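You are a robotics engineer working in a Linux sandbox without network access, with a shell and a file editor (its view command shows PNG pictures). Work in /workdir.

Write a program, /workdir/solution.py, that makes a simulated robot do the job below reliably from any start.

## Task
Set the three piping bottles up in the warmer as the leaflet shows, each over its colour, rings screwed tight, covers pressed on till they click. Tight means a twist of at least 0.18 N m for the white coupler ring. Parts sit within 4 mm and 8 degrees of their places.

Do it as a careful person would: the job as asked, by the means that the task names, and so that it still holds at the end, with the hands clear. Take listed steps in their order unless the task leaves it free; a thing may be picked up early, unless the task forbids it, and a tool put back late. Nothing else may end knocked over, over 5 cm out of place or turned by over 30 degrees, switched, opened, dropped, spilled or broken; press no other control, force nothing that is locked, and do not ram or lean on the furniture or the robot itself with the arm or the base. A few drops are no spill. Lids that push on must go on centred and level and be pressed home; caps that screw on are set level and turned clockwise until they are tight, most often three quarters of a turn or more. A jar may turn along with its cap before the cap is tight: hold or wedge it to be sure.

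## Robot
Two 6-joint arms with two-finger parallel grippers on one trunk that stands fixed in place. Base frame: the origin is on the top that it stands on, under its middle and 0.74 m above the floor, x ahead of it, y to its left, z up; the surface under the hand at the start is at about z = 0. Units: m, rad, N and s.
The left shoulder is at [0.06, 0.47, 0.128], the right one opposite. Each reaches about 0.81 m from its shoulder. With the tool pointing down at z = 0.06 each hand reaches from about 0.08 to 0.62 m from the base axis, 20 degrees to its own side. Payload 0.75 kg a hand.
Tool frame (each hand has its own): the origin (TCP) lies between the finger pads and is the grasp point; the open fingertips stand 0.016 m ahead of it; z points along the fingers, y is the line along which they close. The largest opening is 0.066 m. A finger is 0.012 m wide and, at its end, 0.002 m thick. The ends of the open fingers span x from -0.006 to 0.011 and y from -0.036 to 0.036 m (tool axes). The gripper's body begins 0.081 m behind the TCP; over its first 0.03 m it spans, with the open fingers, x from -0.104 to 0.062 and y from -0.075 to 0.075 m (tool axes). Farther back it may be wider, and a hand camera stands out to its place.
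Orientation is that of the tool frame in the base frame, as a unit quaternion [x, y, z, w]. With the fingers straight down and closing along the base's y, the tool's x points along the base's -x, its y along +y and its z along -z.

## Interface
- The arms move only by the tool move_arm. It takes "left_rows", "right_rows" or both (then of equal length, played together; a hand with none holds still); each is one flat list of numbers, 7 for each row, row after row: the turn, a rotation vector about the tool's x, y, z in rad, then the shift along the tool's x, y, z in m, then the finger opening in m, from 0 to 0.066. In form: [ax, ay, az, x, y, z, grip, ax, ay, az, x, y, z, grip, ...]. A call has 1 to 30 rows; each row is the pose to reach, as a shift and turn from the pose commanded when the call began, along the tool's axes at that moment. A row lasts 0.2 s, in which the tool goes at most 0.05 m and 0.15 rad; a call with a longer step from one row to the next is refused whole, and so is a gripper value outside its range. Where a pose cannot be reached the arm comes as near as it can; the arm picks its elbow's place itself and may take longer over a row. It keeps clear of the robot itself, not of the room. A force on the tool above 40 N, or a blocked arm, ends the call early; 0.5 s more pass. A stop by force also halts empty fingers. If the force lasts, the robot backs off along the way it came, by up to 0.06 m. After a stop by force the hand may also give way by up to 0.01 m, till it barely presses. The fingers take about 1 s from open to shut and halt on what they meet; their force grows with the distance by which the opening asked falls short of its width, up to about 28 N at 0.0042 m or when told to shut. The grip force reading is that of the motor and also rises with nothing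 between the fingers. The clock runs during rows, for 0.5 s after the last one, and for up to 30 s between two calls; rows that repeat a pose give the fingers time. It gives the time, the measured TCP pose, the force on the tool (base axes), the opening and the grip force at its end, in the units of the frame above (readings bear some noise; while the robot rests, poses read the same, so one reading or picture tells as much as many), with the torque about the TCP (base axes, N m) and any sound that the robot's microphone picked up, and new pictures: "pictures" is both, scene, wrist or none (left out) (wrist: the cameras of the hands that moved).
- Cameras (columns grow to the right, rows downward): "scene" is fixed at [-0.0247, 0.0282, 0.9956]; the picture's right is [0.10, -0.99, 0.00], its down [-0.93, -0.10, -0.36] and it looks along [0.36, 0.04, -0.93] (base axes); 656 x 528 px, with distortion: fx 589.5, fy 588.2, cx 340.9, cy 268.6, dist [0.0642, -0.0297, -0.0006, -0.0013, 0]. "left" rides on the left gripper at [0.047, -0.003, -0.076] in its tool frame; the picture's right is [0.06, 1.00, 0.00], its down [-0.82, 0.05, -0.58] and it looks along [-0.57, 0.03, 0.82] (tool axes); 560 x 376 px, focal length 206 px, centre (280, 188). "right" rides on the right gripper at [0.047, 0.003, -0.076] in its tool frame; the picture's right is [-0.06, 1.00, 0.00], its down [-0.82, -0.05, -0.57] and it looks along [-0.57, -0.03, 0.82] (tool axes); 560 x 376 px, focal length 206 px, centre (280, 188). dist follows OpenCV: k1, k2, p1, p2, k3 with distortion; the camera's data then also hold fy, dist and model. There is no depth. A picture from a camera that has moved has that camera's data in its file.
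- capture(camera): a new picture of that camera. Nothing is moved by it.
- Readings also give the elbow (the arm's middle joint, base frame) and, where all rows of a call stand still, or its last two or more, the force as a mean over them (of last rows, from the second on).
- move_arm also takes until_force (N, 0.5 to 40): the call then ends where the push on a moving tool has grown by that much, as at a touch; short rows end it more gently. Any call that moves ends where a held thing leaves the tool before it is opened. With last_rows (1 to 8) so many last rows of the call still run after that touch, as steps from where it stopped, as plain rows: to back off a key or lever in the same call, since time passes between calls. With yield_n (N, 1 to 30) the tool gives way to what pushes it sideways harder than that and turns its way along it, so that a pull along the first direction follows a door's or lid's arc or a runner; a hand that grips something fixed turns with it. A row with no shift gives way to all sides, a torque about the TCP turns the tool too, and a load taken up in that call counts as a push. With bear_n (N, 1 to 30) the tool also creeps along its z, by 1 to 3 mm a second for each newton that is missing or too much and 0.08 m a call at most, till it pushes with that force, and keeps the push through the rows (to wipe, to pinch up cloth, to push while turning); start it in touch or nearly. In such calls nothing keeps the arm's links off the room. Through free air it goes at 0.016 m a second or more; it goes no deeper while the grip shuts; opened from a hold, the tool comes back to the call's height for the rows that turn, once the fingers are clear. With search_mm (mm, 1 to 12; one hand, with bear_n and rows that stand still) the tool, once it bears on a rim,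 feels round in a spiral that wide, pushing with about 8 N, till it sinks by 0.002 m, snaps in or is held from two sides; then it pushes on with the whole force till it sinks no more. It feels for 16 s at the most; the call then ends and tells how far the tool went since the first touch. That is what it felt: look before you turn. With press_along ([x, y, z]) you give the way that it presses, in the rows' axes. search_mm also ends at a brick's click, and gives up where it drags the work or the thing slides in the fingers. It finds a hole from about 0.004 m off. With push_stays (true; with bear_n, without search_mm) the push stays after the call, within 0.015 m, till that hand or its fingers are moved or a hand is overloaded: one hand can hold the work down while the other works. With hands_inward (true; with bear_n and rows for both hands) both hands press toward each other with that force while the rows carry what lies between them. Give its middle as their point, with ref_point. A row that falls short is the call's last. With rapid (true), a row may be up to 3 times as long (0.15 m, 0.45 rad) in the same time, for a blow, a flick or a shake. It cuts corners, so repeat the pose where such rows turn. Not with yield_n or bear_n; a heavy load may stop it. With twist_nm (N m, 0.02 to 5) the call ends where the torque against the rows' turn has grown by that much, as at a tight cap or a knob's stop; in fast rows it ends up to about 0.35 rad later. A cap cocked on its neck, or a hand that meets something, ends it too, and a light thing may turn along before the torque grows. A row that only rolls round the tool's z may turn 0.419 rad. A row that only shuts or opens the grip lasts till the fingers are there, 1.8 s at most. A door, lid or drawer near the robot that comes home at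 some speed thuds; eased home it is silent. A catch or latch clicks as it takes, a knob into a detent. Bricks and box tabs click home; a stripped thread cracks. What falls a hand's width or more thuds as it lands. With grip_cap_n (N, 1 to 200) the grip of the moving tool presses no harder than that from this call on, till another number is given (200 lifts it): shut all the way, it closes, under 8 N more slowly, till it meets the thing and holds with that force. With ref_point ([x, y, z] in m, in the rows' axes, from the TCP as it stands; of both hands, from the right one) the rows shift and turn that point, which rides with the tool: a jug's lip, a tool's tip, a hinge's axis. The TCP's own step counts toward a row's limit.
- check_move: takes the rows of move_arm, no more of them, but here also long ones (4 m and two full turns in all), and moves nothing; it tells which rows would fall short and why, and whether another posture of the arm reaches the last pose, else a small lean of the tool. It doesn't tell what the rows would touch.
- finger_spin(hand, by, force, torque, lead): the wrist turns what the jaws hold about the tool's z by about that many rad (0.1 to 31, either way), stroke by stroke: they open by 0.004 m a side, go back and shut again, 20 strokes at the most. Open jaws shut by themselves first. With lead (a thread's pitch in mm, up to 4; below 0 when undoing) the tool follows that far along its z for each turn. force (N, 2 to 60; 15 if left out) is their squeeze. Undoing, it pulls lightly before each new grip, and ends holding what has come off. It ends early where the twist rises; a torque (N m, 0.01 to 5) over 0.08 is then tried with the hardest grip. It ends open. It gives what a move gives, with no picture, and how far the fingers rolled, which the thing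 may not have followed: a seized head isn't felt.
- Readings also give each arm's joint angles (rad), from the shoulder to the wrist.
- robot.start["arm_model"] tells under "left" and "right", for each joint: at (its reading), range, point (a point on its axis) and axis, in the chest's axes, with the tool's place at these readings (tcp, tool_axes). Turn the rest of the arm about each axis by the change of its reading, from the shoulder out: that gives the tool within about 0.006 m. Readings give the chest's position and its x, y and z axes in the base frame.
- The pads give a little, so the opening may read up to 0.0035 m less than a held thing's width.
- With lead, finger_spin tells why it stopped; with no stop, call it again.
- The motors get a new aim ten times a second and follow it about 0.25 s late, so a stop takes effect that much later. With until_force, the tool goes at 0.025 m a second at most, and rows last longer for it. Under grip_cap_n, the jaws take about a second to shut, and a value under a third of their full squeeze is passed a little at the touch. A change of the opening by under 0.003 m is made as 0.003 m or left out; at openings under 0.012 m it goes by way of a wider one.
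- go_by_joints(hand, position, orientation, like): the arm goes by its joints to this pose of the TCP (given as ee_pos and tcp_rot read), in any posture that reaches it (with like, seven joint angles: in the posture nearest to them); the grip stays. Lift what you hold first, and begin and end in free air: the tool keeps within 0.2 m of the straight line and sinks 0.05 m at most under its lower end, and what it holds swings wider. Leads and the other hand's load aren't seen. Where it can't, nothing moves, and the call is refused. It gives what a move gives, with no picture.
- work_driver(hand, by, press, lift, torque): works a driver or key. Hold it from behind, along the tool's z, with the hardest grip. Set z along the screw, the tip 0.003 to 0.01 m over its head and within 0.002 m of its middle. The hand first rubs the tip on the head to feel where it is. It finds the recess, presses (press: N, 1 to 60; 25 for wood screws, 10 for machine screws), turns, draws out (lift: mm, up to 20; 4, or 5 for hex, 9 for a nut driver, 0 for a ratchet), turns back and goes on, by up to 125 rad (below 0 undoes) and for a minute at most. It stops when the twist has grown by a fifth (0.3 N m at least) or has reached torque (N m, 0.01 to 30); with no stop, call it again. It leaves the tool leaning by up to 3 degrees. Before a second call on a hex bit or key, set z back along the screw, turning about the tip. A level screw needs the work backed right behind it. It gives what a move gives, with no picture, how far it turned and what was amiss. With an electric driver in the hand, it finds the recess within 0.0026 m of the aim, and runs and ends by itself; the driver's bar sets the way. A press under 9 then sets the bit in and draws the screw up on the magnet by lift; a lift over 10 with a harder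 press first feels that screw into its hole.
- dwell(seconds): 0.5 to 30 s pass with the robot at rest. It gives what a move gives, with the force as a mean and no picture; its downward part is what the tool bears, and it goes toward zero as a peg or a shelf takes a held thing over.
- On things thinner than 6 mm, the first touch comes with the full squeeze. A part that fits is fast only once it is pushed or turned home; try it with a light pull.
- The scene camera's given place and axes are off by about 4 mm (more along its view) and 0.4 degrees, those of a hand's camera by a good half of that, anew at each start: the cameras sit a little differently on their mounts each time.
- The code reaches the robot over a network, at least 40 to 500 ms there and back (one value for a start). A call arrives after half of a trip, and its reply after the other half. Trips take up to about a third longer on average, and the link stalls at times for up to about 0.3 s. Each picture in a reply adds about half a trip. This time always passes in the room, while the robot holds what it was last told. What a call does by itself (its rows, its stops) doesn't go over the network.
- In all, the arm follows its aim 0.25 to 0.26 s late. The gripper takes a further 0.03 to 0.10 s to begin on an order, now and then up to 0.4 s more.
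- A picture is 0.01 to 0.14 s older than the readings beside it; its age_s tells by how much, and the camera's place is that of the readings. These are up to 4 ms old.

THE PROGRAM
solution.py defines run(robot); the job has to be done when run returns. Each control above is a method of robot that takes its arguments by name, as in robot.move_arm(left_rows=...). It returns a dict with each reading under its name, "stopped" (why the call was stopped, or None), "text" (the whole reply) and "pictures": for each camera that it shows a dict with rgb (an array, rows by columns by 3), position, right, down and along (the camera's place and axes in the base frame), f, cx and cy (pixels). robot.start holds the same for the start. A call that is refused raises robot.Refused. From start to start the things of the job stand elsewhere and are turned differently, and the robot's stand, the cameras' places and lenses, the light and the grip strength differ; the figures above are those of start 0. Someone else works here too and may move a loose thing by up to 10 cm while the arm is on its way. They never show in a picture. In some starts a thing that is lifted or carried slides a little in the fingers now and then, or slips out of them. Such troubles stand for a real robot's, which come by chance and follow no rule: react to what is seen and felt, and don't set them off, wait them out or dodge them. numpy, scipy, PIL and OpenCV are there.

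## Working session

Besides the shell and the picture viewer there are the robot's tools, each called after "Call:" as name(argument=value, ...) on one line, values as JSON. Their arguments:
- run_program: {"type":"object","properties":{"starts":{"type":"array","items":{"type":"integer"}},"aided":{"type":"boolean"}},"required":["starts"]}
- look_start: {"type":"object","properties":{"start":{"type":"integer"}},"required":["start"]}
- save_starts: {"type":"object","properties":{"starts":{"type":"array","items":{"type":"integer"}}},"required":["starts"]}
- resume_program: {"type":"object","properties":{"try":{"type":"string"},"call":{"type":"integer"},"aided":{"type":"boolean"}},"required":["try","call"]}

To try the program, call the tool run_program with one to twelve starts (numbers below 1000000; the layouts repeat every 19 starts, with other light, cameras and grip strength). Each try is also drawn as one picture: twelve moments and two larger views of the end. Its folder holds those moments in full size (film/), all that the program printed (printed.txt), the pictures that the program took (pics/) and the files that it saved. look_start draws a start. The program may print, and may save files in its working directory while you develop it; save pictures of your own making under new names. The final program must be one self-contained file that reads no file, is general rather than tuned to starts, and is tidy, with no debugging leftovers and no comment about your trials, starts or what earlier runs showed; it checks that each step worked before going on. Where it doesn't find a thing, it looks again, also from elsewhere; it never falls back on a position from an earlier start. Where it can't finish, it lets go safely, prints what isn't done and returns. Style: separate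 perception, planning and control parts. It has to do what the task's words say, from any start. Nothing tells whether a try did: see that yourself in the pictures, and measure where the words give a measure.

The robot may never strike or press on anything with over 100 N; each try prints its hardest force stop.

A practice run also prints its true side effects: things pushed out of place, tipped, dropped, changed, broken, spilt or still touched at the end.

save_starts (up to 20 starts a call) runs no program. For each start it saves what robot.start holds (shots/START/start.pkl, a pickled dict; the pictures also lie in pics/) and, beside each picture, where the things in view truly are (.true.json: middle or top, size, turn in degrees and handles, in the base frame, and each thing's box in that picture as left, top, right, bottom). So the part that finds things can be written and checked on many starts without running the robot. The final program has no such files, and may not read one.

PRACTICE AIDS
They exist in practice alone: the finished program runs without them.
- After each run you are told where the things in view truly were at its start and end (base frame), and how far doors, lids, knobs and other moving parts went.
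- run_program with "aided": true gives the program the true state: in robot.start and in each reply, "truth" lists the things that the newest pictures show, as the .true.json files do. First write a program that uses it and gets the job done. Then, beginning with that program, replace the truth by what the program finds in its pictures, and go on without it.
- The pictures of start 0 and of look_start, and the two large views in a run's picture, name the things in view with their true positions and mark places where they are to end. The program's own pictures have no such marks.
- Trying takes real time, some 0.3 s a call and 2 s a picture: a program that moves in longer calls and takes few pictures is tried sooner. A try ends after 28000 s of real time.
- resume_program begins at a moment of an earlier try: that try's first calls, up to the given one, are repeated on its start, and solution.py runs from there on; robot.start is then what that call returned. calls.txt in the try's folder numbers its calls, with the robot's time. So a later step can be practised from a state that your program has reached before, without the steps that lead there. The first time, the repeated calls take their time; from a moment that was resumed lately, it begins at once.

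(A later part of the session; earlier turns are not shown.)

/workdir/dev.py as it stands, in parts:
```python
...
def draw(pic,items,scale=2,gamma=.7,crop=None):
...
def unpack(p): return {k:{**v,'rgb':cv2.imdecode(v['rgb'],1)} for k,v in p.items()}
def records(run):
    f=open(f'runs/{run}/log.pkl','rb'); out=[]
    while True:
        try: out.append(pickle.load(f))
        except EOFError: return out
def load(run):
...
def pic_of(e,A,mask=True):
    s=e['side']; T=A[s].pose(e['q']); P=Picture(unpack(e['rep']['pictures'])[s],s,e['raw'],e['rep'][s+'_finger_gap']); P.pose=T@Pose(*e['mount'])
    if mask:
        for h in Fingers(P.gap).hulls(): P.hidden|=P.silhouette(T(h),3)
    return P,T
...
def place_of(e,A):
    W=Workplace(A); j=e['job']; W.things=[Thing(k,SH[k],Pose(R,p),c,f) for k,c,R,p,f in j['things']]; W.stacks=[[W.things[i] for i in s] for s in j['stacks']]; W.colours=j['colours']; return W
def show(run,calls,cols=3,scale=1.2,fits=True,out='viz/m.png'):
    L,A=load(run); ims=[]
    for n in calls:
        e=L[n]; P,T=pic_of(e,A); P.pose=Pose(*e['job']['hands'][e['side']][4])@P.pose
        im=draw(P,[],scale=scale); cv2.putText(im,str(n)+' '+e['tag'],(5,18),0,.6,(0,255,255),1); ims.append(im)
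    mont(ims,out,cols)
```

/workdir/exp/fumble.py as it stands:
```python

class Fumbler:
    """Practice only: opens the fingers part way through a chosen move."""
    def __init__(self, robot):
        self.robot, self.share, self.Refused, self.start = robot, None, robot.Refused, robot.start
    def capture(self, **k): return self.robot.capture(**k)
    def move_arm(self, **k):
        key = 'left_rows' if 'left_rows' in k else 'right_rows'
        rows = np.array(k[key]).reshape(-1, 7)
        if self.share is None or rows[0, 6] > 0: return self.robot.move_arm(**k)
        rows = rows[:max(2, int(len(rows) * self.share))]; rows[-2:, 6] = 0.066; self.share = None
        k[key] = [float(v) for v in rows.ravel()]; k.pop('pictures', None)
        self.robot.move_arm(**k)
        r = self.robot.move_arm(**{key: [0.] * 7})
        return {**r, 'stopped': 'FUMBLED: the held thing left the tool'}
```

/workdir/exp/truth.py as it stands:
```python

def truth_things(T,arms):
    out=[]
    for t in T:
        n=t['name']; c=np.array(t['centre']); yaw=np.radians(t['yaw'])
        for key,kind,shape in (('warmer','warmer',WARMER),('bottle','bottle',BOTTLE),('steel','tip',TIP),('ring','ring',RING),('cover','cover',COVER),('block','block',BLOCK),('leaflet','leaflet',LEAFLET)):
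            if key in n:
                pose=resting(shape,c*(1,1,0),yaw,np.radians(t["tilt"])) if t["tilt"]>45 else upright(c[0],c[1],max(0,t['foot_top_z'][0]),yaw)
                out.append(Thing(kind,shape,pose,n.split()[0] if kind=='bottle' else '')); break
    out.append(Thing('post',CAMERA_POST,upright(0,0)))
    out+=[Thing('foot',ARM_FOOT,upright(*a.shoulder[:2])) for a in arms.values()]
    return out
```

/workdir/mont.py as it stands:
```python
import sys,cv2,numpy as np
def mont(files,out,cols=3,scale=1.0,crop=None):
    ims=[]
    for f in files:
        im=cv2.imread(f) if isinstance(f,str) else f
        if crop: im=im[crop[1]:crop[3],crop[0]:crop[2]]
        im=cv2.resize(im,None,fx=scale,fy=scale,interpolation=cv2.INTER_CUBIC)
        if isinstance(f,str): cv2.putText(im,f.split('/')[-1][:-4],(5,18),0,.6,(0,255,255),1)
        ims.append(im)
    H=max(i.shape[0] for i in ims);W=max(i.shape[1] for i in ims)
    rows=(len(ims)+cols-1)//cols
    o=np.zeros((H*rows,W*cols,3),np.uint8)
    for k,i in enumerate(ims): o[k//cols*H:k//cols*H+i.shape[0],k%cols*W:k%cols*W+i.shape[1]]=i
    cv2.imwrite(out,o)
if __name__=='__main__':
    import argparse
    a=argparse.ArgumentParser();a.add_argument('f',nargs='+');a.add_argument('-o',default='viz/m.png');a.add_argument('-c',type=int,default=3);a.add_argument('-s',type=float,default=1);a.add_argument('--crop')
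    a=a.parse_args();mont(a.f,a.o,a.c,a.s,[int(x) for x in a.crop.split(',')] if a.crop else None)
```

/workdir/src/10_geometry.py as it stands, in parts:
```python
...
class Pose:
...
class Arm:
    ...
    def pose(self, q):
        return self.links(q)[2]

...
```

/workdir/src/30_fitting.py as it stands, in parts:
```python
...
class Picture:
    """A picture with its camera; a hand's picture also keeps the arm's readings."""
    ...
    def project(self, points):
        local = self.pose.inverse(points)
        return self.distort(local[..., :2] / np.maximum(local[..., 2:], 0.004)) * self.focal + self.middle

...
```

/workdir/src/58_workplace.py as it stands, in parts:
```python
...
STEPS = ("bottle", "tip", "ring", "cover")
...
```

Call:
run_program(starts=[95,97,99,101,103,105,108,111], aided=true)

```text
start 95: the program ran to its end; ended at 447 s after 148 calls; force stops 0; side effects: none; picture: runs/022_start95/film.png
truly, at the start (base frame, m): melt warmer middle [0.434, 0.107, 0.023], turned -104.0 degrees; orange piping bottle middle [0.215, 0.224, 0.046], turned -149.0 degrees; steel piping tip middle [0.234, 0.095, 0.021], turned 19.0 degrees; green piping bottle middle [0.316, 0.331, 0.046], turned -113.0 degrees; steel piping tip middle [0.332, 0.15, 0.021], turned 105.0 degrees; purple piping bottle middle [0.421, 0.425, 0.046], turned 165.0 degrees; steel piping tip middle [0.439, -0.136, 0.021], turned 95.0 degrees; white coupler ring middle [0.314, 0.018, 0.008], turned -108.0 degrees; black tip cover middle [0.142, 0.153, 0.01], turned -17.0 degrees; white coupler ring middle [0.388, -0.27, 0.008], turned 155.0 degrees; black tip cover middle [0.268, -0.194, 0.01], turned -66.0 degrees; white coupler ring middle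 [0.128, -0.001, 0.008], turned -109.0 degrees; black tip cover middle [0.083, -0.109, 0.01], turned -78.0 degrees; nozzle block middle [0.36, -0.11, 0.007], turned -90.0 degrees; leaflet middle [0.637, 0.181, 0.133], turned -95.0 degrees
truly, at the end (base frame, m): melt warmer middle [0.434, 0.107, 0.023], turned -104.0 degrees; orange piping bottle middle [0.437, 0.179, 0.092], turned -106.0 degrees; steel piping tip middle [0.207, 0.096, 0.009], turned 120.0 degrees; green piping bottle middle [0.256, 0.174, 0.02], turned -48.0 degrees; steel piping tip middle [0.348, 0.141, 0.021], turned 100.0 degrees; purple piping bottle middle [0.421, 0.425, 0.046], turned 165.0 degrees; steel piping tip middle [0.464, -0.16, 0.009], turned -150.0 degrees; white coupler ring middle [0.315, 0.016, 0.008], turned -109.0 degrees; white coupler ring middle [0.465, -0.056, 0.008], turned -103.0 degrees; black tip cover middle [0.268, -0.194, 0.01], turned -66.0 degrees; white coupler ring middle [0.122, -0.001, 0.008], turned -108.0 degrees; black tip cover middle [0.114, -0.228, 0.01], turned 7.0 degrees; nozzle block middle [0.36, -0.11, 0.007], turned -90.0 degrees

start 97: the program ran to its end; ended at 448 s after 144 calls; force stops 0; side effects: none; picture: runs/022_start97/film.png
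truly, at the start (base frame, m): melt warmer middle [0.234, 0.254, 0.023], turned 97.0 degrees; orange piping bottle middle [0.449, 0.151, 0.046], turned -159.0 degrees; steel piping tip middle [0.194, -0.422, 0.021], turned -116.0 degrees; green piping bottle middle [0.344, 0.16, 0.046], turned -164.0 degrees; steel piping tip middle [0.217, 0.063, 0.021], turned 43.0 degrees; purple piping bottle middle [0.075, 0.176, 0.046], turned 111.0 degrees; steel piping tip middle [0.201, -0.08, 0.021], turned -113.0 degrees; white coupler ring middle [0.493, -0.257, 0.008], turned -41.0 degrees; black tip cover middle [0.309, -0.002, 0.01], turned 58.0 degrees; white coupler ring middle [0.215, -0.245, 0.008], turned -100.0 degrees; black tip cover middle [0.206, -0.359, 0.01], turned -46.0 degrees; white coupler ring middle [0.111, -0.078, 0.008], turned -97.0 degrees; black tip cover middle [0.142, 0.012, 0.01], turned -42.0 degrees; nozzle block middle [0.36, -0.21, 0.007], turned -90.0 degrees; leaflet middle [0.625, 0.136, 0.133], turned -83.0 degrees
truly, at the end (base frame, m): melt warmer middle [0.234, 0.254, 0.023], turned 97.0 degrees; orange piping bottle middle [0.448, 0.15, 0.046], turned -159.0 degrees; steel piping tip middle [0.418, -0.338, 0.009], turned -142.0 degrees; green piping bottle middle [0.39, 0.176, 0.02], turned 16.0 degrees; steel piping tip middle [0.273, 0.154, 0.055], turned 142.0 degrees; purple piping bottle middle [0.075, 0.176, 0.046], turned 111.0 degrees; steel piping tip middle [0.261, 0.242, 0.067], turned -64.0 degrees; white coupler ring middle [0.443, -0.141, 0.019], turned 46.0 degrees; black tip cover middle [0.309, -0.002, 0.01], turned 58.0 degrees; white coupler ring middle [0.307, 0.406, 0.008], turned -118.0 degrees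; black tip cover middle [0.412, 0.057, 0.01], turned -44.0 degrees; white coupler ring middle [0.233, 0.116, 0.019], turned -25.0 degrees; black tip cover middle [0.142, 0.012, 0.01], turned -42.0 degrees; leaflet middle [0.625, 0.136, 0.133], turned -83.0 degrees; nozzle block middle [0.36, -0.21, 0.007], turned -90.0 degrees

start 99: the program ran to its end; ended at 427 s after 139 calls; force stops 0; side effects: none; picture: runs/022_start99/film.png
truly, at the start (base frame, m): melt warmer middle [0.253, 0.228, 0.023], turned 178.0 degrees; orange piping bottle middle [0.506, 0.353, 0.046], turned -11.0 degrees; steel piping tip middle [0.235, 0.065, 0.021], turned -152.0 degrees; green piping bottle middle [0.263, 0.369, 0.046], turned 117.0 degrees; steel piping tip middle [0.31, 0.081, 0.021], turned 82.0 degrees; purple piping bottle middle [0.27, -0.016, 0.046], turned 44.0 degrees; steel piping tip middle [0.228, -0.145, 0.021], turned -150.0 degrees; white coupler ring middle [0.47, 0.112, 0.008], turned -61.0 degrees; black tip cover middle [0.47, -0.176, 0.01], turned -7.0 degrees; white coupler ring middle [0.37, -0.026, 0.008], turned 117.0 degrees; black tip cover middle [0.163, -0.276, 0.01], turned 100.0 degrees; white coupler ring middle [0.089, -0.04, 0.008], turned 17.0 degrees; black tip cover middle [0.173, 0.018, 0.01], turned 16.0 degrees; nozzle block middle [0.36, -0.16, 0.007], turned -90.0 degrees; leaflet middle [0.653, 0.176, 0.133], turned -90.0 degrees; stoneware mixing bowl middle [0.63, 0.65, 0.063], turned -90.0 degrees
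truly, at the end (base frame, m): melt warmer middle [0.253, 0.228, 0.023], turned 178.0 degrees; orange piping bottle middle [0.5, 0.176, 0.02], turned -96.0 degrees; steel piping tip middle [0.242, 0.084, 0.021], turned -162.0 degrees; green piping bottle middle [0.265, 0.317, 0.046], turned 105.0 degrees; steel piping tip middle [0.266, 0.057, 0.009], turned -138.0 degrees; purple piping bottle middle [0.27, -0.016, 0.046], turned 44.0 degrees; steel piping tip middle [0.158, -0.156, 0.009], turned 106.0 degrees; white coupler ring middle [0.467, 0.119, 0.008], turned -64.0 degrees; black tip cover middle [0.47, -0.176, 0.01], turned -7.0 degrees; white coupler ring middle [0.385, -0.035, 0.019], turned 55.0 degrees; black tip cover middle [0.244, 0.116, 0.01], turned 26.0 degrees; white coupler ring middle [0.091, -0.042, 0.008], turned 11.0 degrees; black tip cover middle [0.173, 0.018, 0.01], turned 16.0 degrees; stoneware mixing bowl middle [0.63, 0.65, 0.063], turned -90.0 degrees; leaflet middle [0.653, 0.176, 0.133], turned -90.0 degrees

start 101: the program ran to its end; ended at 434 s after 150 calls; force stops 0; side effects: none; picture: runs/022_start101/film.png
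truly, at the start (base frame, m): melt warmer middle [0.401, 0.149, 0.023], turned 173.0 degrees; orange piping bottle middle [0.259, 0.472, 0.046], turned 20.0 degrees; steel piping tip middle [0.252, -0.095, 0.021], turned 83.0 degrees; green piping bottle middle [0.234, 0.324, 0.046], turned 27.0 degrees; steel piping tip middle [0.22, 0.106, 0.021], turned 37.0 degrees; purple piping bottle middle [0.21, 0.188, 0.046], turned -37.0 degrees; steel piping tip middle [0.319, -0.367, 0.021], turned -129.0 degrees; white coupler ring middle [0.509, -0.141, 0.008], turned 65.0 degrees; black tip cover middle [0.219, 0.043, 0.01], turned 164.0 degrees; white coupler ring middle [0.333, 0.018, 0.008], turned 121.0 degrees; black tip cover middle [0.334, -0.095, 0.01], turned -56.0 degrees; white coupler ring middle [0.17, -0.009, 0.008], turned -159.0 degrees; black tip cover middle [0.257, -0.289, 0.01], turned 36.0 degrees; nozzle block middle [0.41, -0.16, 0.007], turned -90.0 degrees; leaflet middle [0.713, 0.13, 0.133], turned -90.0 degrees
truly, at the end (base frame, m): melt warmer middle [0.401, 0.149, 0.023], turned 173.0 degrees; orange piping bottle middle [0.363, 0.319, 0.046], turned -42.0 degrees; steel piping tip middle [0.311, -0.089, 0.009], turned -8.0 degrees; green piping bottle middle [0.424, 0.178, 0.092], turned 68.0 degrees; steel piping tip middle [0.22, 0.141, 0.009], turned 24.0 degrees; purple piping bottle middle [0.21, 0.188, 0.046], turned -37.0 degrees; steel piping tip middle [0.555, -0.012, 0.009], turned 140.0 degrees; white coupler ring middle [0.527, -0.132, 0.019], turned 114.0 degrees; black tip cover middle [0.204, 0.024, 0.01], turned -173.0 degrees; white coupler ring middle [0.36, 0.044, 0.008], turned 138.0 degrees; black tip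 cover middle [0.319, 0.095, 0.01], turned 61.0 degrees; white coupler ring middle [0.267, -0.073, 0.008], turned -84.0 degrees; black tip cover middle [0.232, -0.308, 0.01], turned -56.0 degrees

start 103: the program ran to its end; ended at 470 s after 140 calls; force stops 0; side effects: none; picture: runs/022_start103/film.png
truly, at the start (base frame, m): melt warmer middle [0.149, 0.151, 0.023], turned 159.0 degrees; orange piping bottle middle [0.216, 0.366, 0.046], turned 33.0 degrees; steel piping tip middle [0.194, -0.069, 0.021], turned 26.0 degrees; green piping bottle middle [0.027, 0.286, 0.046], turned -51.0 degrees; steel piping tip middle [0.335, 0.096, 0.021], turned -167.0 degrees; purple piping bottle middle [0.362, 0.037, 0.046], turned -127.0 degrees; steel piping tip middle [0.305, -0.072, 0.021], turned 148.0 degrees; white coupler ring middle [0.317, -0.377, 0.008], turned -23.0 degrees; black tip cover middle [0.399, -0.13, 0.01], turned 178.0 degrees; white coupler ring middle [0.169, -0.345, 0.008], turned -68.0 degrees; black tip cover middle [0.285, 0.032, 0.01], turned 146.0 degrees; white coupler ring middle [0.181, -0.261, 0.008], turned 151.0 degrees; black tip cover middle [0.171, -0.118, 0.01], turned -20.0 degrees; nozzle block middle [0.31, -0.21, 0.007], turned -90.0 degrees; leaflet middle [0.554, -0.06, 0.133], turned -93.0 degrees
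truly, at the end (base frame, m): melt warmer middle [0.163, 0.2, 0.023], turned 156.0 degrees; orange piping bottle middle [0.219, 0.365, 0.046], turned 33.0 degrees; steel piping tip middle [0.185, 0.115, 0.009], turned 18.0 degrees; green piping bottle middle [0.033, 0.272, 0.046], turned -42.0 degrees; steel piping tip middle [0.327, 0.065, 0.009], turned -139.0 degrees; purple piping bottle middle [0.362, 0.037, 0.046], turned -127.0 degrees; steel piping tip middle [0.273, -0.054, 0.009], turned -158.0 degrees; white coupler ring middle [0.321, -0.375, 0.008], turned -25.0 degrees; black tip cover middle [0.393, -0.117, 0.01], turned 91.0 degrees; white coupler ring middle [0.194, -0.296, 0.008], turned -34.0 degrees; black tip cover middle [0.304, 0.059, 0.01], turned -126.0 degrees; white coupler ring middle [0.276, -0.029, 0.014], turned 60.0 degrees; black tip cover middle [0.168, -0.115, 0.01], turned 72.0 degrees

start 105: the program ran to its end; ended at 412 s after 140 calls; force stops 0; side effects: none; picture: runs/022_start105/film.png
truly, at the start (base frame, m): melt warmer middle [0.427, 0.062, 0.023], turned 144.0 degrees; orange piping bottle middle [0.267, 0.36, 0.046], turned 157.0 degrees; steel piping tip middle [0.205, 0.002, 0.021], turned -178.0 degrees; green piping bottle middle [0.425, 0.218, 0.046], turned -19.0 degrees; steel piping tip middle [0.121, -0.024, 0.021], turned -32.0 degrees; purple piping bottle middle [0.209, 0.095, 0.046], turned -166.0 degrees; steel piping tip middle [0.192, -0.145, 0.021], turned -95.0 degrees; white coupler ring middle [0.422, -0.096, 0.008], turned 95.0 degrees; black tip cover middle [0.312, -0.121, 0.01], turned -178.0 degrees; white coupler ring middle [0.542, -0.248, 0.008],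 turned 26.0 degrees; black tip cover middle [0.3, -0.26, 0.01], turned -26.0 degrees; white coupler ring middle [0.178, -0.216, 0.008], turned 31.0 degrees; black tip cover middle [0.277, -0.36, 0.01], turned 119.0 degrees; nozzle block middle [0.41, -0.21, 0.007], turned -90.0 degrees; leaflet middle [0.682, 0.04, 0.133], turned -93.0 degrees
truly, at the end (base frame, m): melt warmer middle [0.427, 0.062, 0.023], turned 144.0 degrees; orange piping bottle middle [0.266, 0.359, 0.046], turned 157.0 degrees; steel piping tip middle [0.144, 0.006, 0.009], turned 54.0 degrees; green piping bottle middle [0.425, 0.217, 0.046], turned -19.0 degrees; steel piping tip middle [0.094, -0.012, 0.009], turned -142.0 degrees; purple piping bottle middle [0.209, 0.095, 0.046], turned -166.0 degrees; steel piping tip middle [0.189, -0.146, 0.009], turned -65.0 degrees; white coupler ring middle [0.426, -0.076, 0.008], turned 94.0 degrees; black tip cover middle [0.312, -0.121, 0.01], turned -178.0 degrees; white coupler ring middle [0.542, -0.245, 0.008], turned 26.0 degrees; black tip cover middle [0.3, -0.26, 0.01], turned -26.0 degrees; white coupler ring middle [0.17, 0.058, 0.008], turned 79.0 degrees; black tip cover middle [0.359, -0.47, 0.013], turned -68.0 degrees; leaflet middle [0.682, 0.04, 0.133], turned -93.0 degrees; nozzle block middle [0.41, -0.21, 0.007], turned -90.0 degrees

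start 108: the program ran to its end; ended at 413 s after 145 calls; force stops 0; side effects: none; picture: runs/022_start108/film.png
truly, at the start (base frame, m): melt warmer middle [0.309, 0.014, 0.023], turned -78.0 degrees; orange piping bottle middle [0.276, 0.198, 0.046], turned 163.0 degrees; steel piping tip middle [0.076, -0.192, 0.021], turned -118.0 degrees; green piping bottle middle [0.168, 0.252, 0.046], turned -100.0 degrees; steel piping tip middle [0.519, -0.245, 0.021], turned -29.0 degrees; purple piping bottle middle [0.386, 0.208, 0.046], turned -134.0 degrees; steel piping tip middle [0.224, -0.242, 0.021], turned -148.0 degrees; white coupler ring middle [0.215, -0.434, 0.008], turned 112.0 degrees; black tip cover middle [0.402, -0.111, 0.01], turned 80.0 degrees; white coupler ring middle [0.201, 0.061, 0.008], turned -152.0 degrees; black tip cover middle [0.304, -0.273, 0.01], turned -93.0 degrees; white coupler ring middle [0.528, -0.4, 0.008], turned 55.0 degrees; black tip cover middle [0.181, -0.119, 0.01], turned -130.0 degrees; nozzle block middle [0.41, -0.26, 0.007], turned -90.0 degrees; leaflet middle [0.654, 0.071, 0.133], turned -94.0 degrees
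truly, at the end (base frame, m): melt warmer middle [0.309, 0.014, 0.023], turned -78.0 degrees; orange piping bottle middle [0.276, 0.195, 0.046], turned 163.0 degrees; steel piping tip middle [0.1, -0.161, 0.009], turned 90.0 degrees; green piping bottle middle [0.122, 0.216, 0.02], turned -96.0 degrees; steel piping tip middle [0.484, 0.15, 0.009], turned -9.0 degrees; purple piping bottle middle [0.386, 0.208, 0.046], turned -134.0 degrees; steel piping tip middle [0.243, -0.272, 0.009], turned -138.0 degrees; white coupler ring middle [0.525, -0.233, 0.019], turned -169.0 degrees; black tip cover middle [0.402, -0.111, 0.01], turned 80.0 degrees; white coupler ring middle [0.188, 0.037, 0.008], turned 96.0 degrees; black tip cover middle [0.305, -0.261, 0.01], turned -10.0 degrees; white coupler ring middle [0.494, -0.344, 0.008], turned 64.0 degrees; black tip cover middle [0.327, -0.057, 0.027], turned 111.0 degrees

start 111: the program ran to its end; ended at 464 s after 142 calls; force stops 0; side effects: none; picture: runs/022_start111/film.png
truly, at the start (base frame, m): melt warmer middle [0.402, 0.008, 0.023], turned 1.0 degrees; orange piping bottle middle [0.218, 0.226, 0.046], turned -108.0 degrees; steel piping tip middle [0.354, -0.344, 0.021], turned -175.0 degrees; green piping bottle middle [0.334, 0.348, 0.046], turned 155.0 degrees; steel piping tip middle [0.438, 0.177, 0.021], turned 105.0 degrees; purple piping bottle middle [0.335, 0.204, 0.046], turned -170.0 degrees; steel piping tip middle [0.35, -0.123, 0.021], turned -164.0 degrees; white coupler ring middle [0.273, 0.101, 0.008], turned -104.0 degrees; black tip cover middle [0.357, 0.085, 0.01], turned 115.0 degrees; white coupler ring middle [0.197, -0.359, 0.008], turned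 -83.0 degrees; black tip cover middle [0.292, -0.252, 0.01], turned -106.0 degrees; white coupler ring middle [0.189, 0.018, 0.008], turned -159.0 degrees; black tip cover middle [0.21, -0.127, 0.01], turned 2.0 degrees; nozzle block middle [0.41, -0.16, 0.007], turned -90.0 degrees; leaflet middle [0.659, 0.016, 0.133], turned -87.0 degrees
truly, at the end (base frame, m): melt warmer middle [0.402, 0.008, 0.023], turned 1.0 degrees; orange piping bottle middle [0.193, 0.241, 0.02], turned -152.0 degrees; steel piping tip middle [0.486, -0.099, 0.009], turned -37.0 degrees; green piping bottle middle [0.377, 0.233, 0.046], turned 131.0 degrees; steel piping tip middle [0.419, 0.231, 0.021], turned 107.0 degrees; purple piping bottle middle [0.335, 0.204, 0.046], turned -170.0 degrees; steel piping tip middle [0.361, -0.08, 0.009], turned 156.0 degrees; white coupler ring middle [0.299, 0.155, 0.008], turned -133.0 degrees; white coupler ring middle [0.342, -0.053, 0.008], turned -104.0 degrees; black tip cover middle [0.313, -0.218, 0.01], turned -104.0 degrees; white coupler ring middle [0.191, 0.021, 0.008], turned -162.0 degrees; black tip cover middle [0.371, -0.114, 0.01], turned 122.0 degrees; nozzle block middle [0.41, -0.16, 0.007], turned -90.0 degrees; leaflet middle [0.659, 0.016, 0.133], turned -87.0 degrees
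```

```bash
cd /workdir; cat > t_a.py <<'E'
from dev import *
import collections
C=collections.Counter()
for f in sorted(glob.glob('runs/022*/log.txt')):
    print(f.split('/')[1],end=': ')
    for l in open(f):
        if l.startswith('DROPPED'):
            k=l.split('[')[0].split()[-1]; v=eval(l[l.index('['):]); 
            if v: C[k,v[0]['tilt'],v[0]['centre'][2]]+=1
            else: print('none',k,end='; ')
        if l.startswith('SETBACK'): print(l.strip()[8:60],end='; ')
    print()
for k in sorted(C): print(k,C[k])
E
python3 t_a.py
```

```text
022_start101: min() iterable argument is empty; 
022_start103: min() iterable argument is empty; 
022_start105: 
022_start108: min() iterable argument is empty; 
022_start111: list.remove(x): x not in list; 
022_start95: 
022_start97: 
022_start99: 
('bottle', 0, 0.046) 9
('bottle', 0, 0.092) 2
('bottle', 90, 0.02) 5
('cover', 0, 0.013) 1
('cover', 90, 0.01) 10
('cover', 180, 0.027) 1
('ring', 0, 0.008) 12
('ring', 22, 0.014) 1
('ring', 90, 0.019) 5
('ring', 180, 0.008) 6
('tip', 0, 0.021) 2
('tip', 0, 0.067) 1
('tip', 106, 0.009) 13
('tip', 106, 0.055) 1
('tip', 107, 0.009) 6
```

```bash
cd /workdir && cat > t_a.py <<'E'
from dev import *
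last=None;n=0
for r in records('022_start103'):
    if 'n' in r: n=r['n']; tag=r['tag']; tool=r['rep'][r['side']+'_ee_pos']
    tr=r.get('truth') or r.get('rep',{}).get('truth') or []
    for t in tr:
        if 'warmer' in t['name'] and t['centre']!=last: last=t['centre']; print(n,tag if n else '',tool if n else '',t['centre'],t['yaw'])
E
python3 t_a.py; grep -v "^   fit\|^   at \|^   miss" runs/022_start103/log.txt | tail -42 | cut -c1-200
```

```text
0   [0.149, 0.151, 0.023] 159.0
33 go [0.2948, 0.0641, 0.101] [0.156, 0.177, 0.023] 157.0
34 go [0.3068, 0.1054, 0.098] [0.163, 0.2, 0.023] 156.0
   ends [0.77, 0.69]
89 go<approach<take r t=362 [ 389.7 -130.2   71.5] F [0.6, 0.0, 2.2] Tz -0.02 gap 0.04   | cover [ 399 -130   10] y178.0 t90
   ends [0.93, 0.86]
90 descend<close_in<take r t=366 [ 385.4 -127.9   43.8] F [0.6, 0.7, 2.0] Tz -0.07 gap 0.04   | cover [ 399 -130   10] y178.0 t90
91 descend<close_in<take r t=368 [ 387.5 -129.4   19.4] F [0.6, 0.5, 2.1] Tz -0.09 gap 0.04   | cover [ 399 -130   10] y178.0 t90
92 grip<pick_up<take r t=370 [ 387.9 -129.9   18.8] F [-0.2, 0.7, 4.4] Tz -0.11 gap 0.0184   
93 glide<rise<pick_up r t=372 [ 388.4 -130.2   73. ] F [1.4, 1.0, -3.5] Tz 0.06 gap 0.0184   | cover [ 399 -131   64] y-103.0 t90
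   hold vs plan [ 0.   0.2 -1.7] [-0.1 -0.4  0.4]
94 go<approach<carry r t=376 [334.3 -60.4 154. ] F [-1.8, -4.5, -1.5] Tz 0.0 gap 0.0 FUMBLED: the held thing left the tool  
95 park r t=381 [ 160.9 -727.8  272. ] F [1.5, -3.1, 2.0] Tz -0.02 gap 0.066   
DROPPED cover [{'name': 'black tip cover', 'centre': [0.393, -0.117, 0.01], 'size': [0.02, 0.02, 0.026], 'yaw': 91.0, 'tilt': 90, 'foot_top_z': [-0.001, 0.021]}]
96 go r t=386 [ 352.5 -250.3  101.2] F [0.3, -0.8, 1.6] Tz 0.13 gap 0.066   
97 go r t=390 [376.2 -87.2  96.6] F [-0.4, 0.8, 1.7] Tz -0.04 gap 0.066   
98 go r t=393 [ 354.9 -143.6   97.9] F [3.2, 4.5, -0.9] Tz 0.03 gap 0.066   
SETBACK min() iterable argument is empty
99 glide<rise<free_hands r t=396 [ 356.2 -144.9  153.5] F [0.7, 2.0, -2.3] Tz 0.03 gap 0.066   
100 park<go<approach r t=400 [ 162.5 -731.5  270.7] F [1.0, -0.6, -2.2] Tz -0.02 gap 0.066   
101 go<approach<take l t=403 [211.  372.3 119.2] F [2.5, -1.7, 1.1] Tz 0.02 gap 0.066   | bottle [216 366  46] y33.0 t0
102 descend<close_in<take l t=406 [214.6 363.5  89.6] F [-0.7, 0.4, 2.4] Tz -0.02 gap 0.066   | bottle [216 366  46] y33.0 t0
103 descend<close_in<take l t=408 [214.5 364.6  65.9] F [0.0, 0.2, 2.0] Tz -0.01 gap 0.066   | bottle [216 366  46] y33.0 t0
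104 grip<pick_up<take l t=411 [214.3 364.7  65.4] F [2.1, -1.6, 5.0] Tz 0.02 gap 0.0393   
105 glide<rise<pick_up l t=413 [214.9 364.9 120.7] F [0.1, -1.4, -4.8] Tz -0.02 gap 0.0393   | bottle [217 366 101] y33.0 t0
   hold vs plan [ 0.1  0.4 -2. ] [-0.1  0.6  0.2]
106 go<approach<carry l t=417 [216.9 352.9 181.7] F [1.2, -0.1, 1.2] Tz -0.02 gap 0.0 FUMBLED: the held thing left the tool  
107 park l t=420 [160.  728.4 274.4] F [-1.2, -3.8, -2.8] Tz -0.01 gap 0.066   
DROPPED orange bottle [{'name': 'orange piping bottle', 'centre': [0.219, 0.365, 0.046], 'size': [0.04, 0.04, 0.092], 'yaw': 33.0, 'tilt': 0, 'foot_top_z': [0.0, 0.092]}]
108 go l t=424 [252.3 352.7  97.4] F [0.5, -0.6, 3.1] Tz 0.02 gap 0.066   | bottle [219 365  46] y33.0 t0
109 go l t=428 [121.4 275.9 107.5] F [0.3, 0.0, 2.3] Tz 0.03 gap 0.066   
110 go l t=434 [247.4 492.8 106. ] F [1.5, 0.6, 1.7] Tz 0.0 gap 0.066   
111 go<approach<take l t=438 [ 26.3 284.  119. ] F [-1.3, -0.2, 1.4] Tz 0.04 gap 0.066   | bottle [ 27 286  46] y-51.0 t0
112 descend<close_in<take l t=441 [ 23.  285.8  90.3] F [0.1, -0.5, 1.7] Tz -0.02 gap 0.066   | bottle [ 27 286  46] y-51.0 t0
113 descend<close_in<take l t=443 [ 23.3 283.3  67.4] F [-0.6, -0.9, 1.6] Tz 0.02 gap 0.066   | bottle [ 27 286  46] y-51.0 t0
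114 grip<pick_up<take l t=445 [ 23.4 283.7  66.3] F [-0.4, -2.2, 6.3] Tz 0.0 gap 0.0393   
115 glide<rise<pick_up l t=447 [ 24.4 283.9 120.2] F [-0.2, -0.9, -5.1] Tz 0.02 gap 0.0393   | bottle [ 28 285 100] y-51.0 t0
   hold vs plan [ 0.   0.3 -1.7] [-0.1  0.7 -0.1]
116 go<approach<carry l t=452 [ 54.3 227.9 192.3] F [0.4, 1.7, -0.4] Tz -0.02 gap 0.0 FUMBLED: the held thing left the tool  
117 park l t=456 [157.7 734.2 270.2] F [-0.9, -3.0, -3.6] Tz -0.04 gap 0.066   
DROPPED green bottle [{'name': 'green piping bottle', 'centre': [0.033, 0.272, 0.046], 'size': [0.04, 0.04, 0.092], 'yaw': -42.0, 'tilt': 0, 'foot_top_z': [0.0, 0.092]}]
118 go l t=462 [163.8 245.3 104.3] F [0.1, 0.1, 1.9] Tz 0.01 gap 0.066   
119 go l t=466 [ 33.9 239.3  99. ] F [1.0, -0.4, 2.5] Tz 0.01 gap 0.066   | bottle [ 33 272  46] y-42.0 t0
120 go l t=470 [-94.4 308.1 108.2] F [-0.9, -0.1, 0.7] Tz 0.06 gap 0.066   
END
```

```bash
cd /workdir && grep -v "^   at \|^   miss" runs/022_start103/log.txt | sed -n '/^26 /,/^41 /p' | cut -c1-200; python3 -c "
from dev import *
show('022_start103',[32,33,34],cols=3,scale=1)"
```

```text
26 descend<close_in<take l t=130 [332.8  96.6  54.2] F [0.1, 0.3, 1.9] Tz -0.04 gap 0.04   | tip [335  96  21] y-167.0 t0
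   fit tip 0.74 n=156 [-0.4  0.2 -0.3] [-0.3 -0.  -0. ]
27 descend<close_in<take l t=132 [333.3  95.3  29.8] F [0.2, -1.3, 1.2] Tz -0.03 gap 0.04   | tip [335  96  21] y-167.0 t0
   fit tip 0.78 n=169 [ 0.5 -0.1 -0.3] [-0.5  0.   0. ]
28 grip<pick_up<take l t=134 [333.3  95.3  29.6] F [-0.1, -0.2, 4.7] Tz -0.01 gap 0.0173   
29 glide<rise<pick_up l t=136 [334.1  95.5  84.6] F [0.0, 0.2, -4.2] Tz -0.03 gap 0.0173   | tip [336  96  75] y-166.0 t0
   fit held near 0.73 n=96 [0.  0.3 1.2] [-1.9 -1.1 -0. ]
   hold vs plan [ 0.2  0.2 -1.8] [-0.2 -2.2  0. ]
30 go<approach<carry l t=140 [228.6 118.3 176.7] F [2.8, -3.9, 0.1] Tz 0.01 gap 0.0 FUMBLED: the held thing left the tool  
31 park l t=144 [159.4 736.7 271.3] F [1.4, 1.7, -1.6] Tz -0.03 gap 0.0655   
DROPPED tip [{'name': 'steel piping tip', 'centre': [0.327, 0.065, 0.009], 'size': [0.025, 0.025, 0.041], 'yaw': -139.0, 'tilt': 106, 'foot_top_z': [-0.011, 0.028]}]
32 go l t=149 [389.9 180.   99.6] F [-4.5, 2.6, 0.3] Tz -0.11 gap 0.0655   
33 go l t=153 [295.2  67.3 100.9] F [0.8, -1.7, 2.0] Tz 0.04 gap 0.0655   
34 go l t=158 [305.9 107.9  96.2] F [0.9, -0.2, 2.4] Tz -0.08 gap 0.0655   
35 go<approach<take l t=162 [195.4 -69.4  80.5] F [-0.1, -1.2, 1.6] Tz 0.02 gap 0.0396   | tip [194 -69  21] y26.0 t0
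   fit recognised tip 0.72 n=0 [-0.1  0.9  2.1] [-0.1  0.4 -0. ]
   fit tip 0.71 n=145 [-0.1  0.4  1.1] [-0.4  0.2  0. ]
36 descend<close_in<take l t=165 [191.8 -70.   56. ] F [0.6, -1.0, 2.2] Tz 0.03 gap 0.0396   | tip [194 -69  21] y26.0 t0
   fit tip 0.74 n=153 [-0.2  0.2  0.3] [-0.5  0.1 -0. ]
37 descend<close_in<take l t=167 [191.7 -70.9  31.5] F [0.5, -1.3, 2.4] Tz 0.0 gap 0.0396   | tip [194 -69  21] y26.0 t0
   fit tip 0.79 n=170 [-0.6 -0.2 -0.1] [-0.4 -0.  -0. ]
38 descend<close_in<take l t=169 [191.2 -68.3  30.5] F [1.8, -6.0, -2.1] Tz 0.0 gap 0.0396   | tip [194 -69  21] y26.0 t0
   fit tip 0.82 n=168 [-0.  -0.1 -0. ] [-0.5 -0.1 -0. ]
39 grip<pick_up<take l t=171 [192.3 -68.2  31.1] F [1.4, -6.0, -0.3] Tz 0.0 gap 0.0175   
40 glide<rise<pick_up l t=173 [192.7 -67.6  86.7] F [0.1, -1.7, -3.0] Tz 0.0 gap 0.0175   | tip [194 -68  76] y26.0 t0
   fit held near 0.84 n=97 [0.3 0.1 0.3] [-2.1 -0.5 -0. ]
   hold vs plan [-1.   0.3 -1.3] [ 0.1 -2.4  0.1]
41 go<approach<carry l t=177 [193.  -69.9 205.7] F [-0.7, 0.8, 0.6] Tz 0.0 gap 0.0 FUMBLED: the held thing left the tool  
```

```bash
cd /workdir; cat >> dev.py <<'E'
def falls(pattern='022*',kinds=STEPS):
    for f in sorted(glob.glob(f'runs/{pattern}/log.pkl')):
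        run=f.split('/')[1]; R=records(run); L,A=load(run); scene=None; first=None
        for i,r in enumerate(R):
            if 'scene' in r and 'n' not in r:
                scene=r; first=first or r
            if 'dropped' in r:
                kind,colour,t,n0=r['dropped']; n1=next((x['dropped_end'] for x in R[i:] if 'dropped_end' in x),n0)
                if kind not in kinds or n1<=n0: continue
                pics=[pic_of(L[n],A)[0] for n in range(n0,n1) if L[n]['rep']['pictures']]
                S,O=[Picture(unpack(s['scene'])['scene']) for s in (scene,first)]
                for P in (S,O): P.pose=Pose(P.pose.R,L[n0]['job']['scene'])
                W=place_of(L[n0],A); W.overview=O
                yield dict(run=run,n=n0,kind=kind,colour=colour,t=t,c=np.array(t['centre']),pics=pics,scene=S,W=W,A=A)
E
cat > t_a.py <<'E'
from dev import *
ims=[]
for F in falls(kinds=sys.argv[1:]):
    t=F['t']
    if F['kind']=='ring' and t['tilt']==0 and len(ims)>6: continue
    for P in F['pics']:
        im=draw(P,[],scale=2.2,crop=(P.project(F['c']),42)); cv2.putText(im,'%s %d t%d'%(F['run'][9:],F['n'],t['tilt']),(2,12),0,.4,(0,255,255),1); ims.append(im)
mont(ims[:45],'viz/m.png',9)
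E
python3 t_a.py ring
```

```text
(no output)
```

View /workdir/viz/m.png

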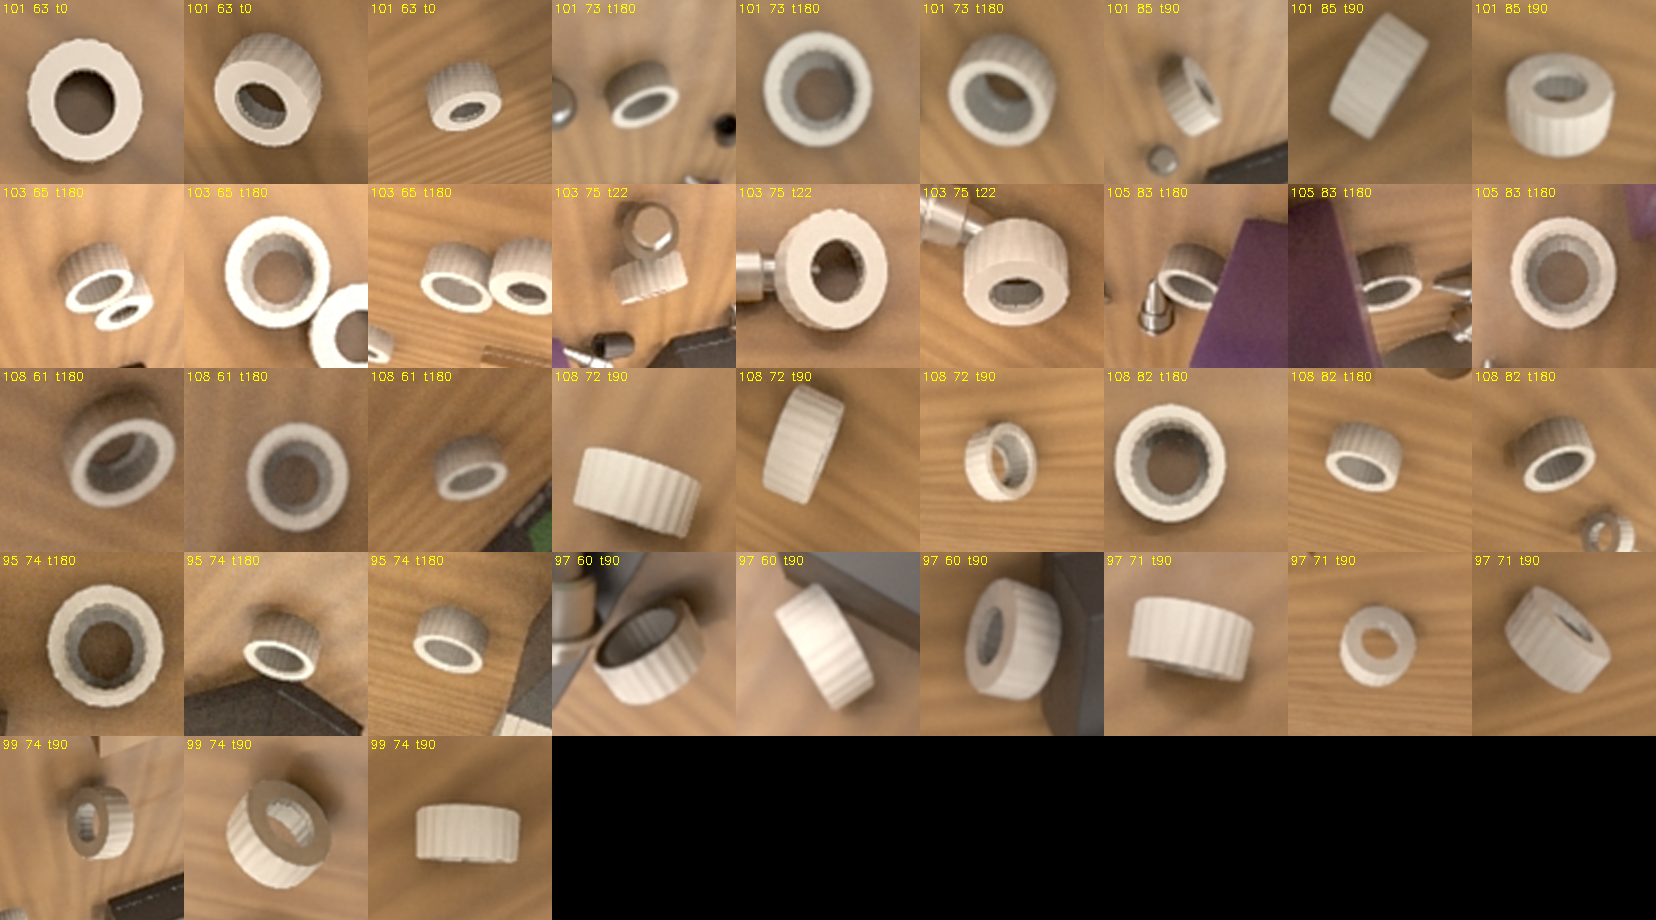

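```bash
cd /workdir && cat > t_a.py <<'E'
from dev import *
ims=[];cnt={}
for F in falls(kinds=('tip','cover','bottle')):
    t=F['t']; key=(F['kind'],t['tilt']//10,t['centre'][2]); cnt[key]=cnt.get(key,0)+1
    if cnt[key]>(7 if key==('tip',10,.009) else 2 if key==('bottle',9,.02) else 0 if t['centre'][2] in (.046,.01,.021) else 1): continue
    for P in F['pics']:
        b=F['kind']=='bottle'
        im=draw(P,[],scale=1.1 if b else 2.2,crop=(P.project(F['c']),84 if b else 42)); cv2.putText(im,'%s %d t%d'%(F['run'][9:],F['n'],t['tilt']),(2,12),0,.4,(0,255,255),1); ims.append(im)
mont(ims[:45],'viz/m.png',9)
E
python3 t_a.py
```

```text
(no output)
```

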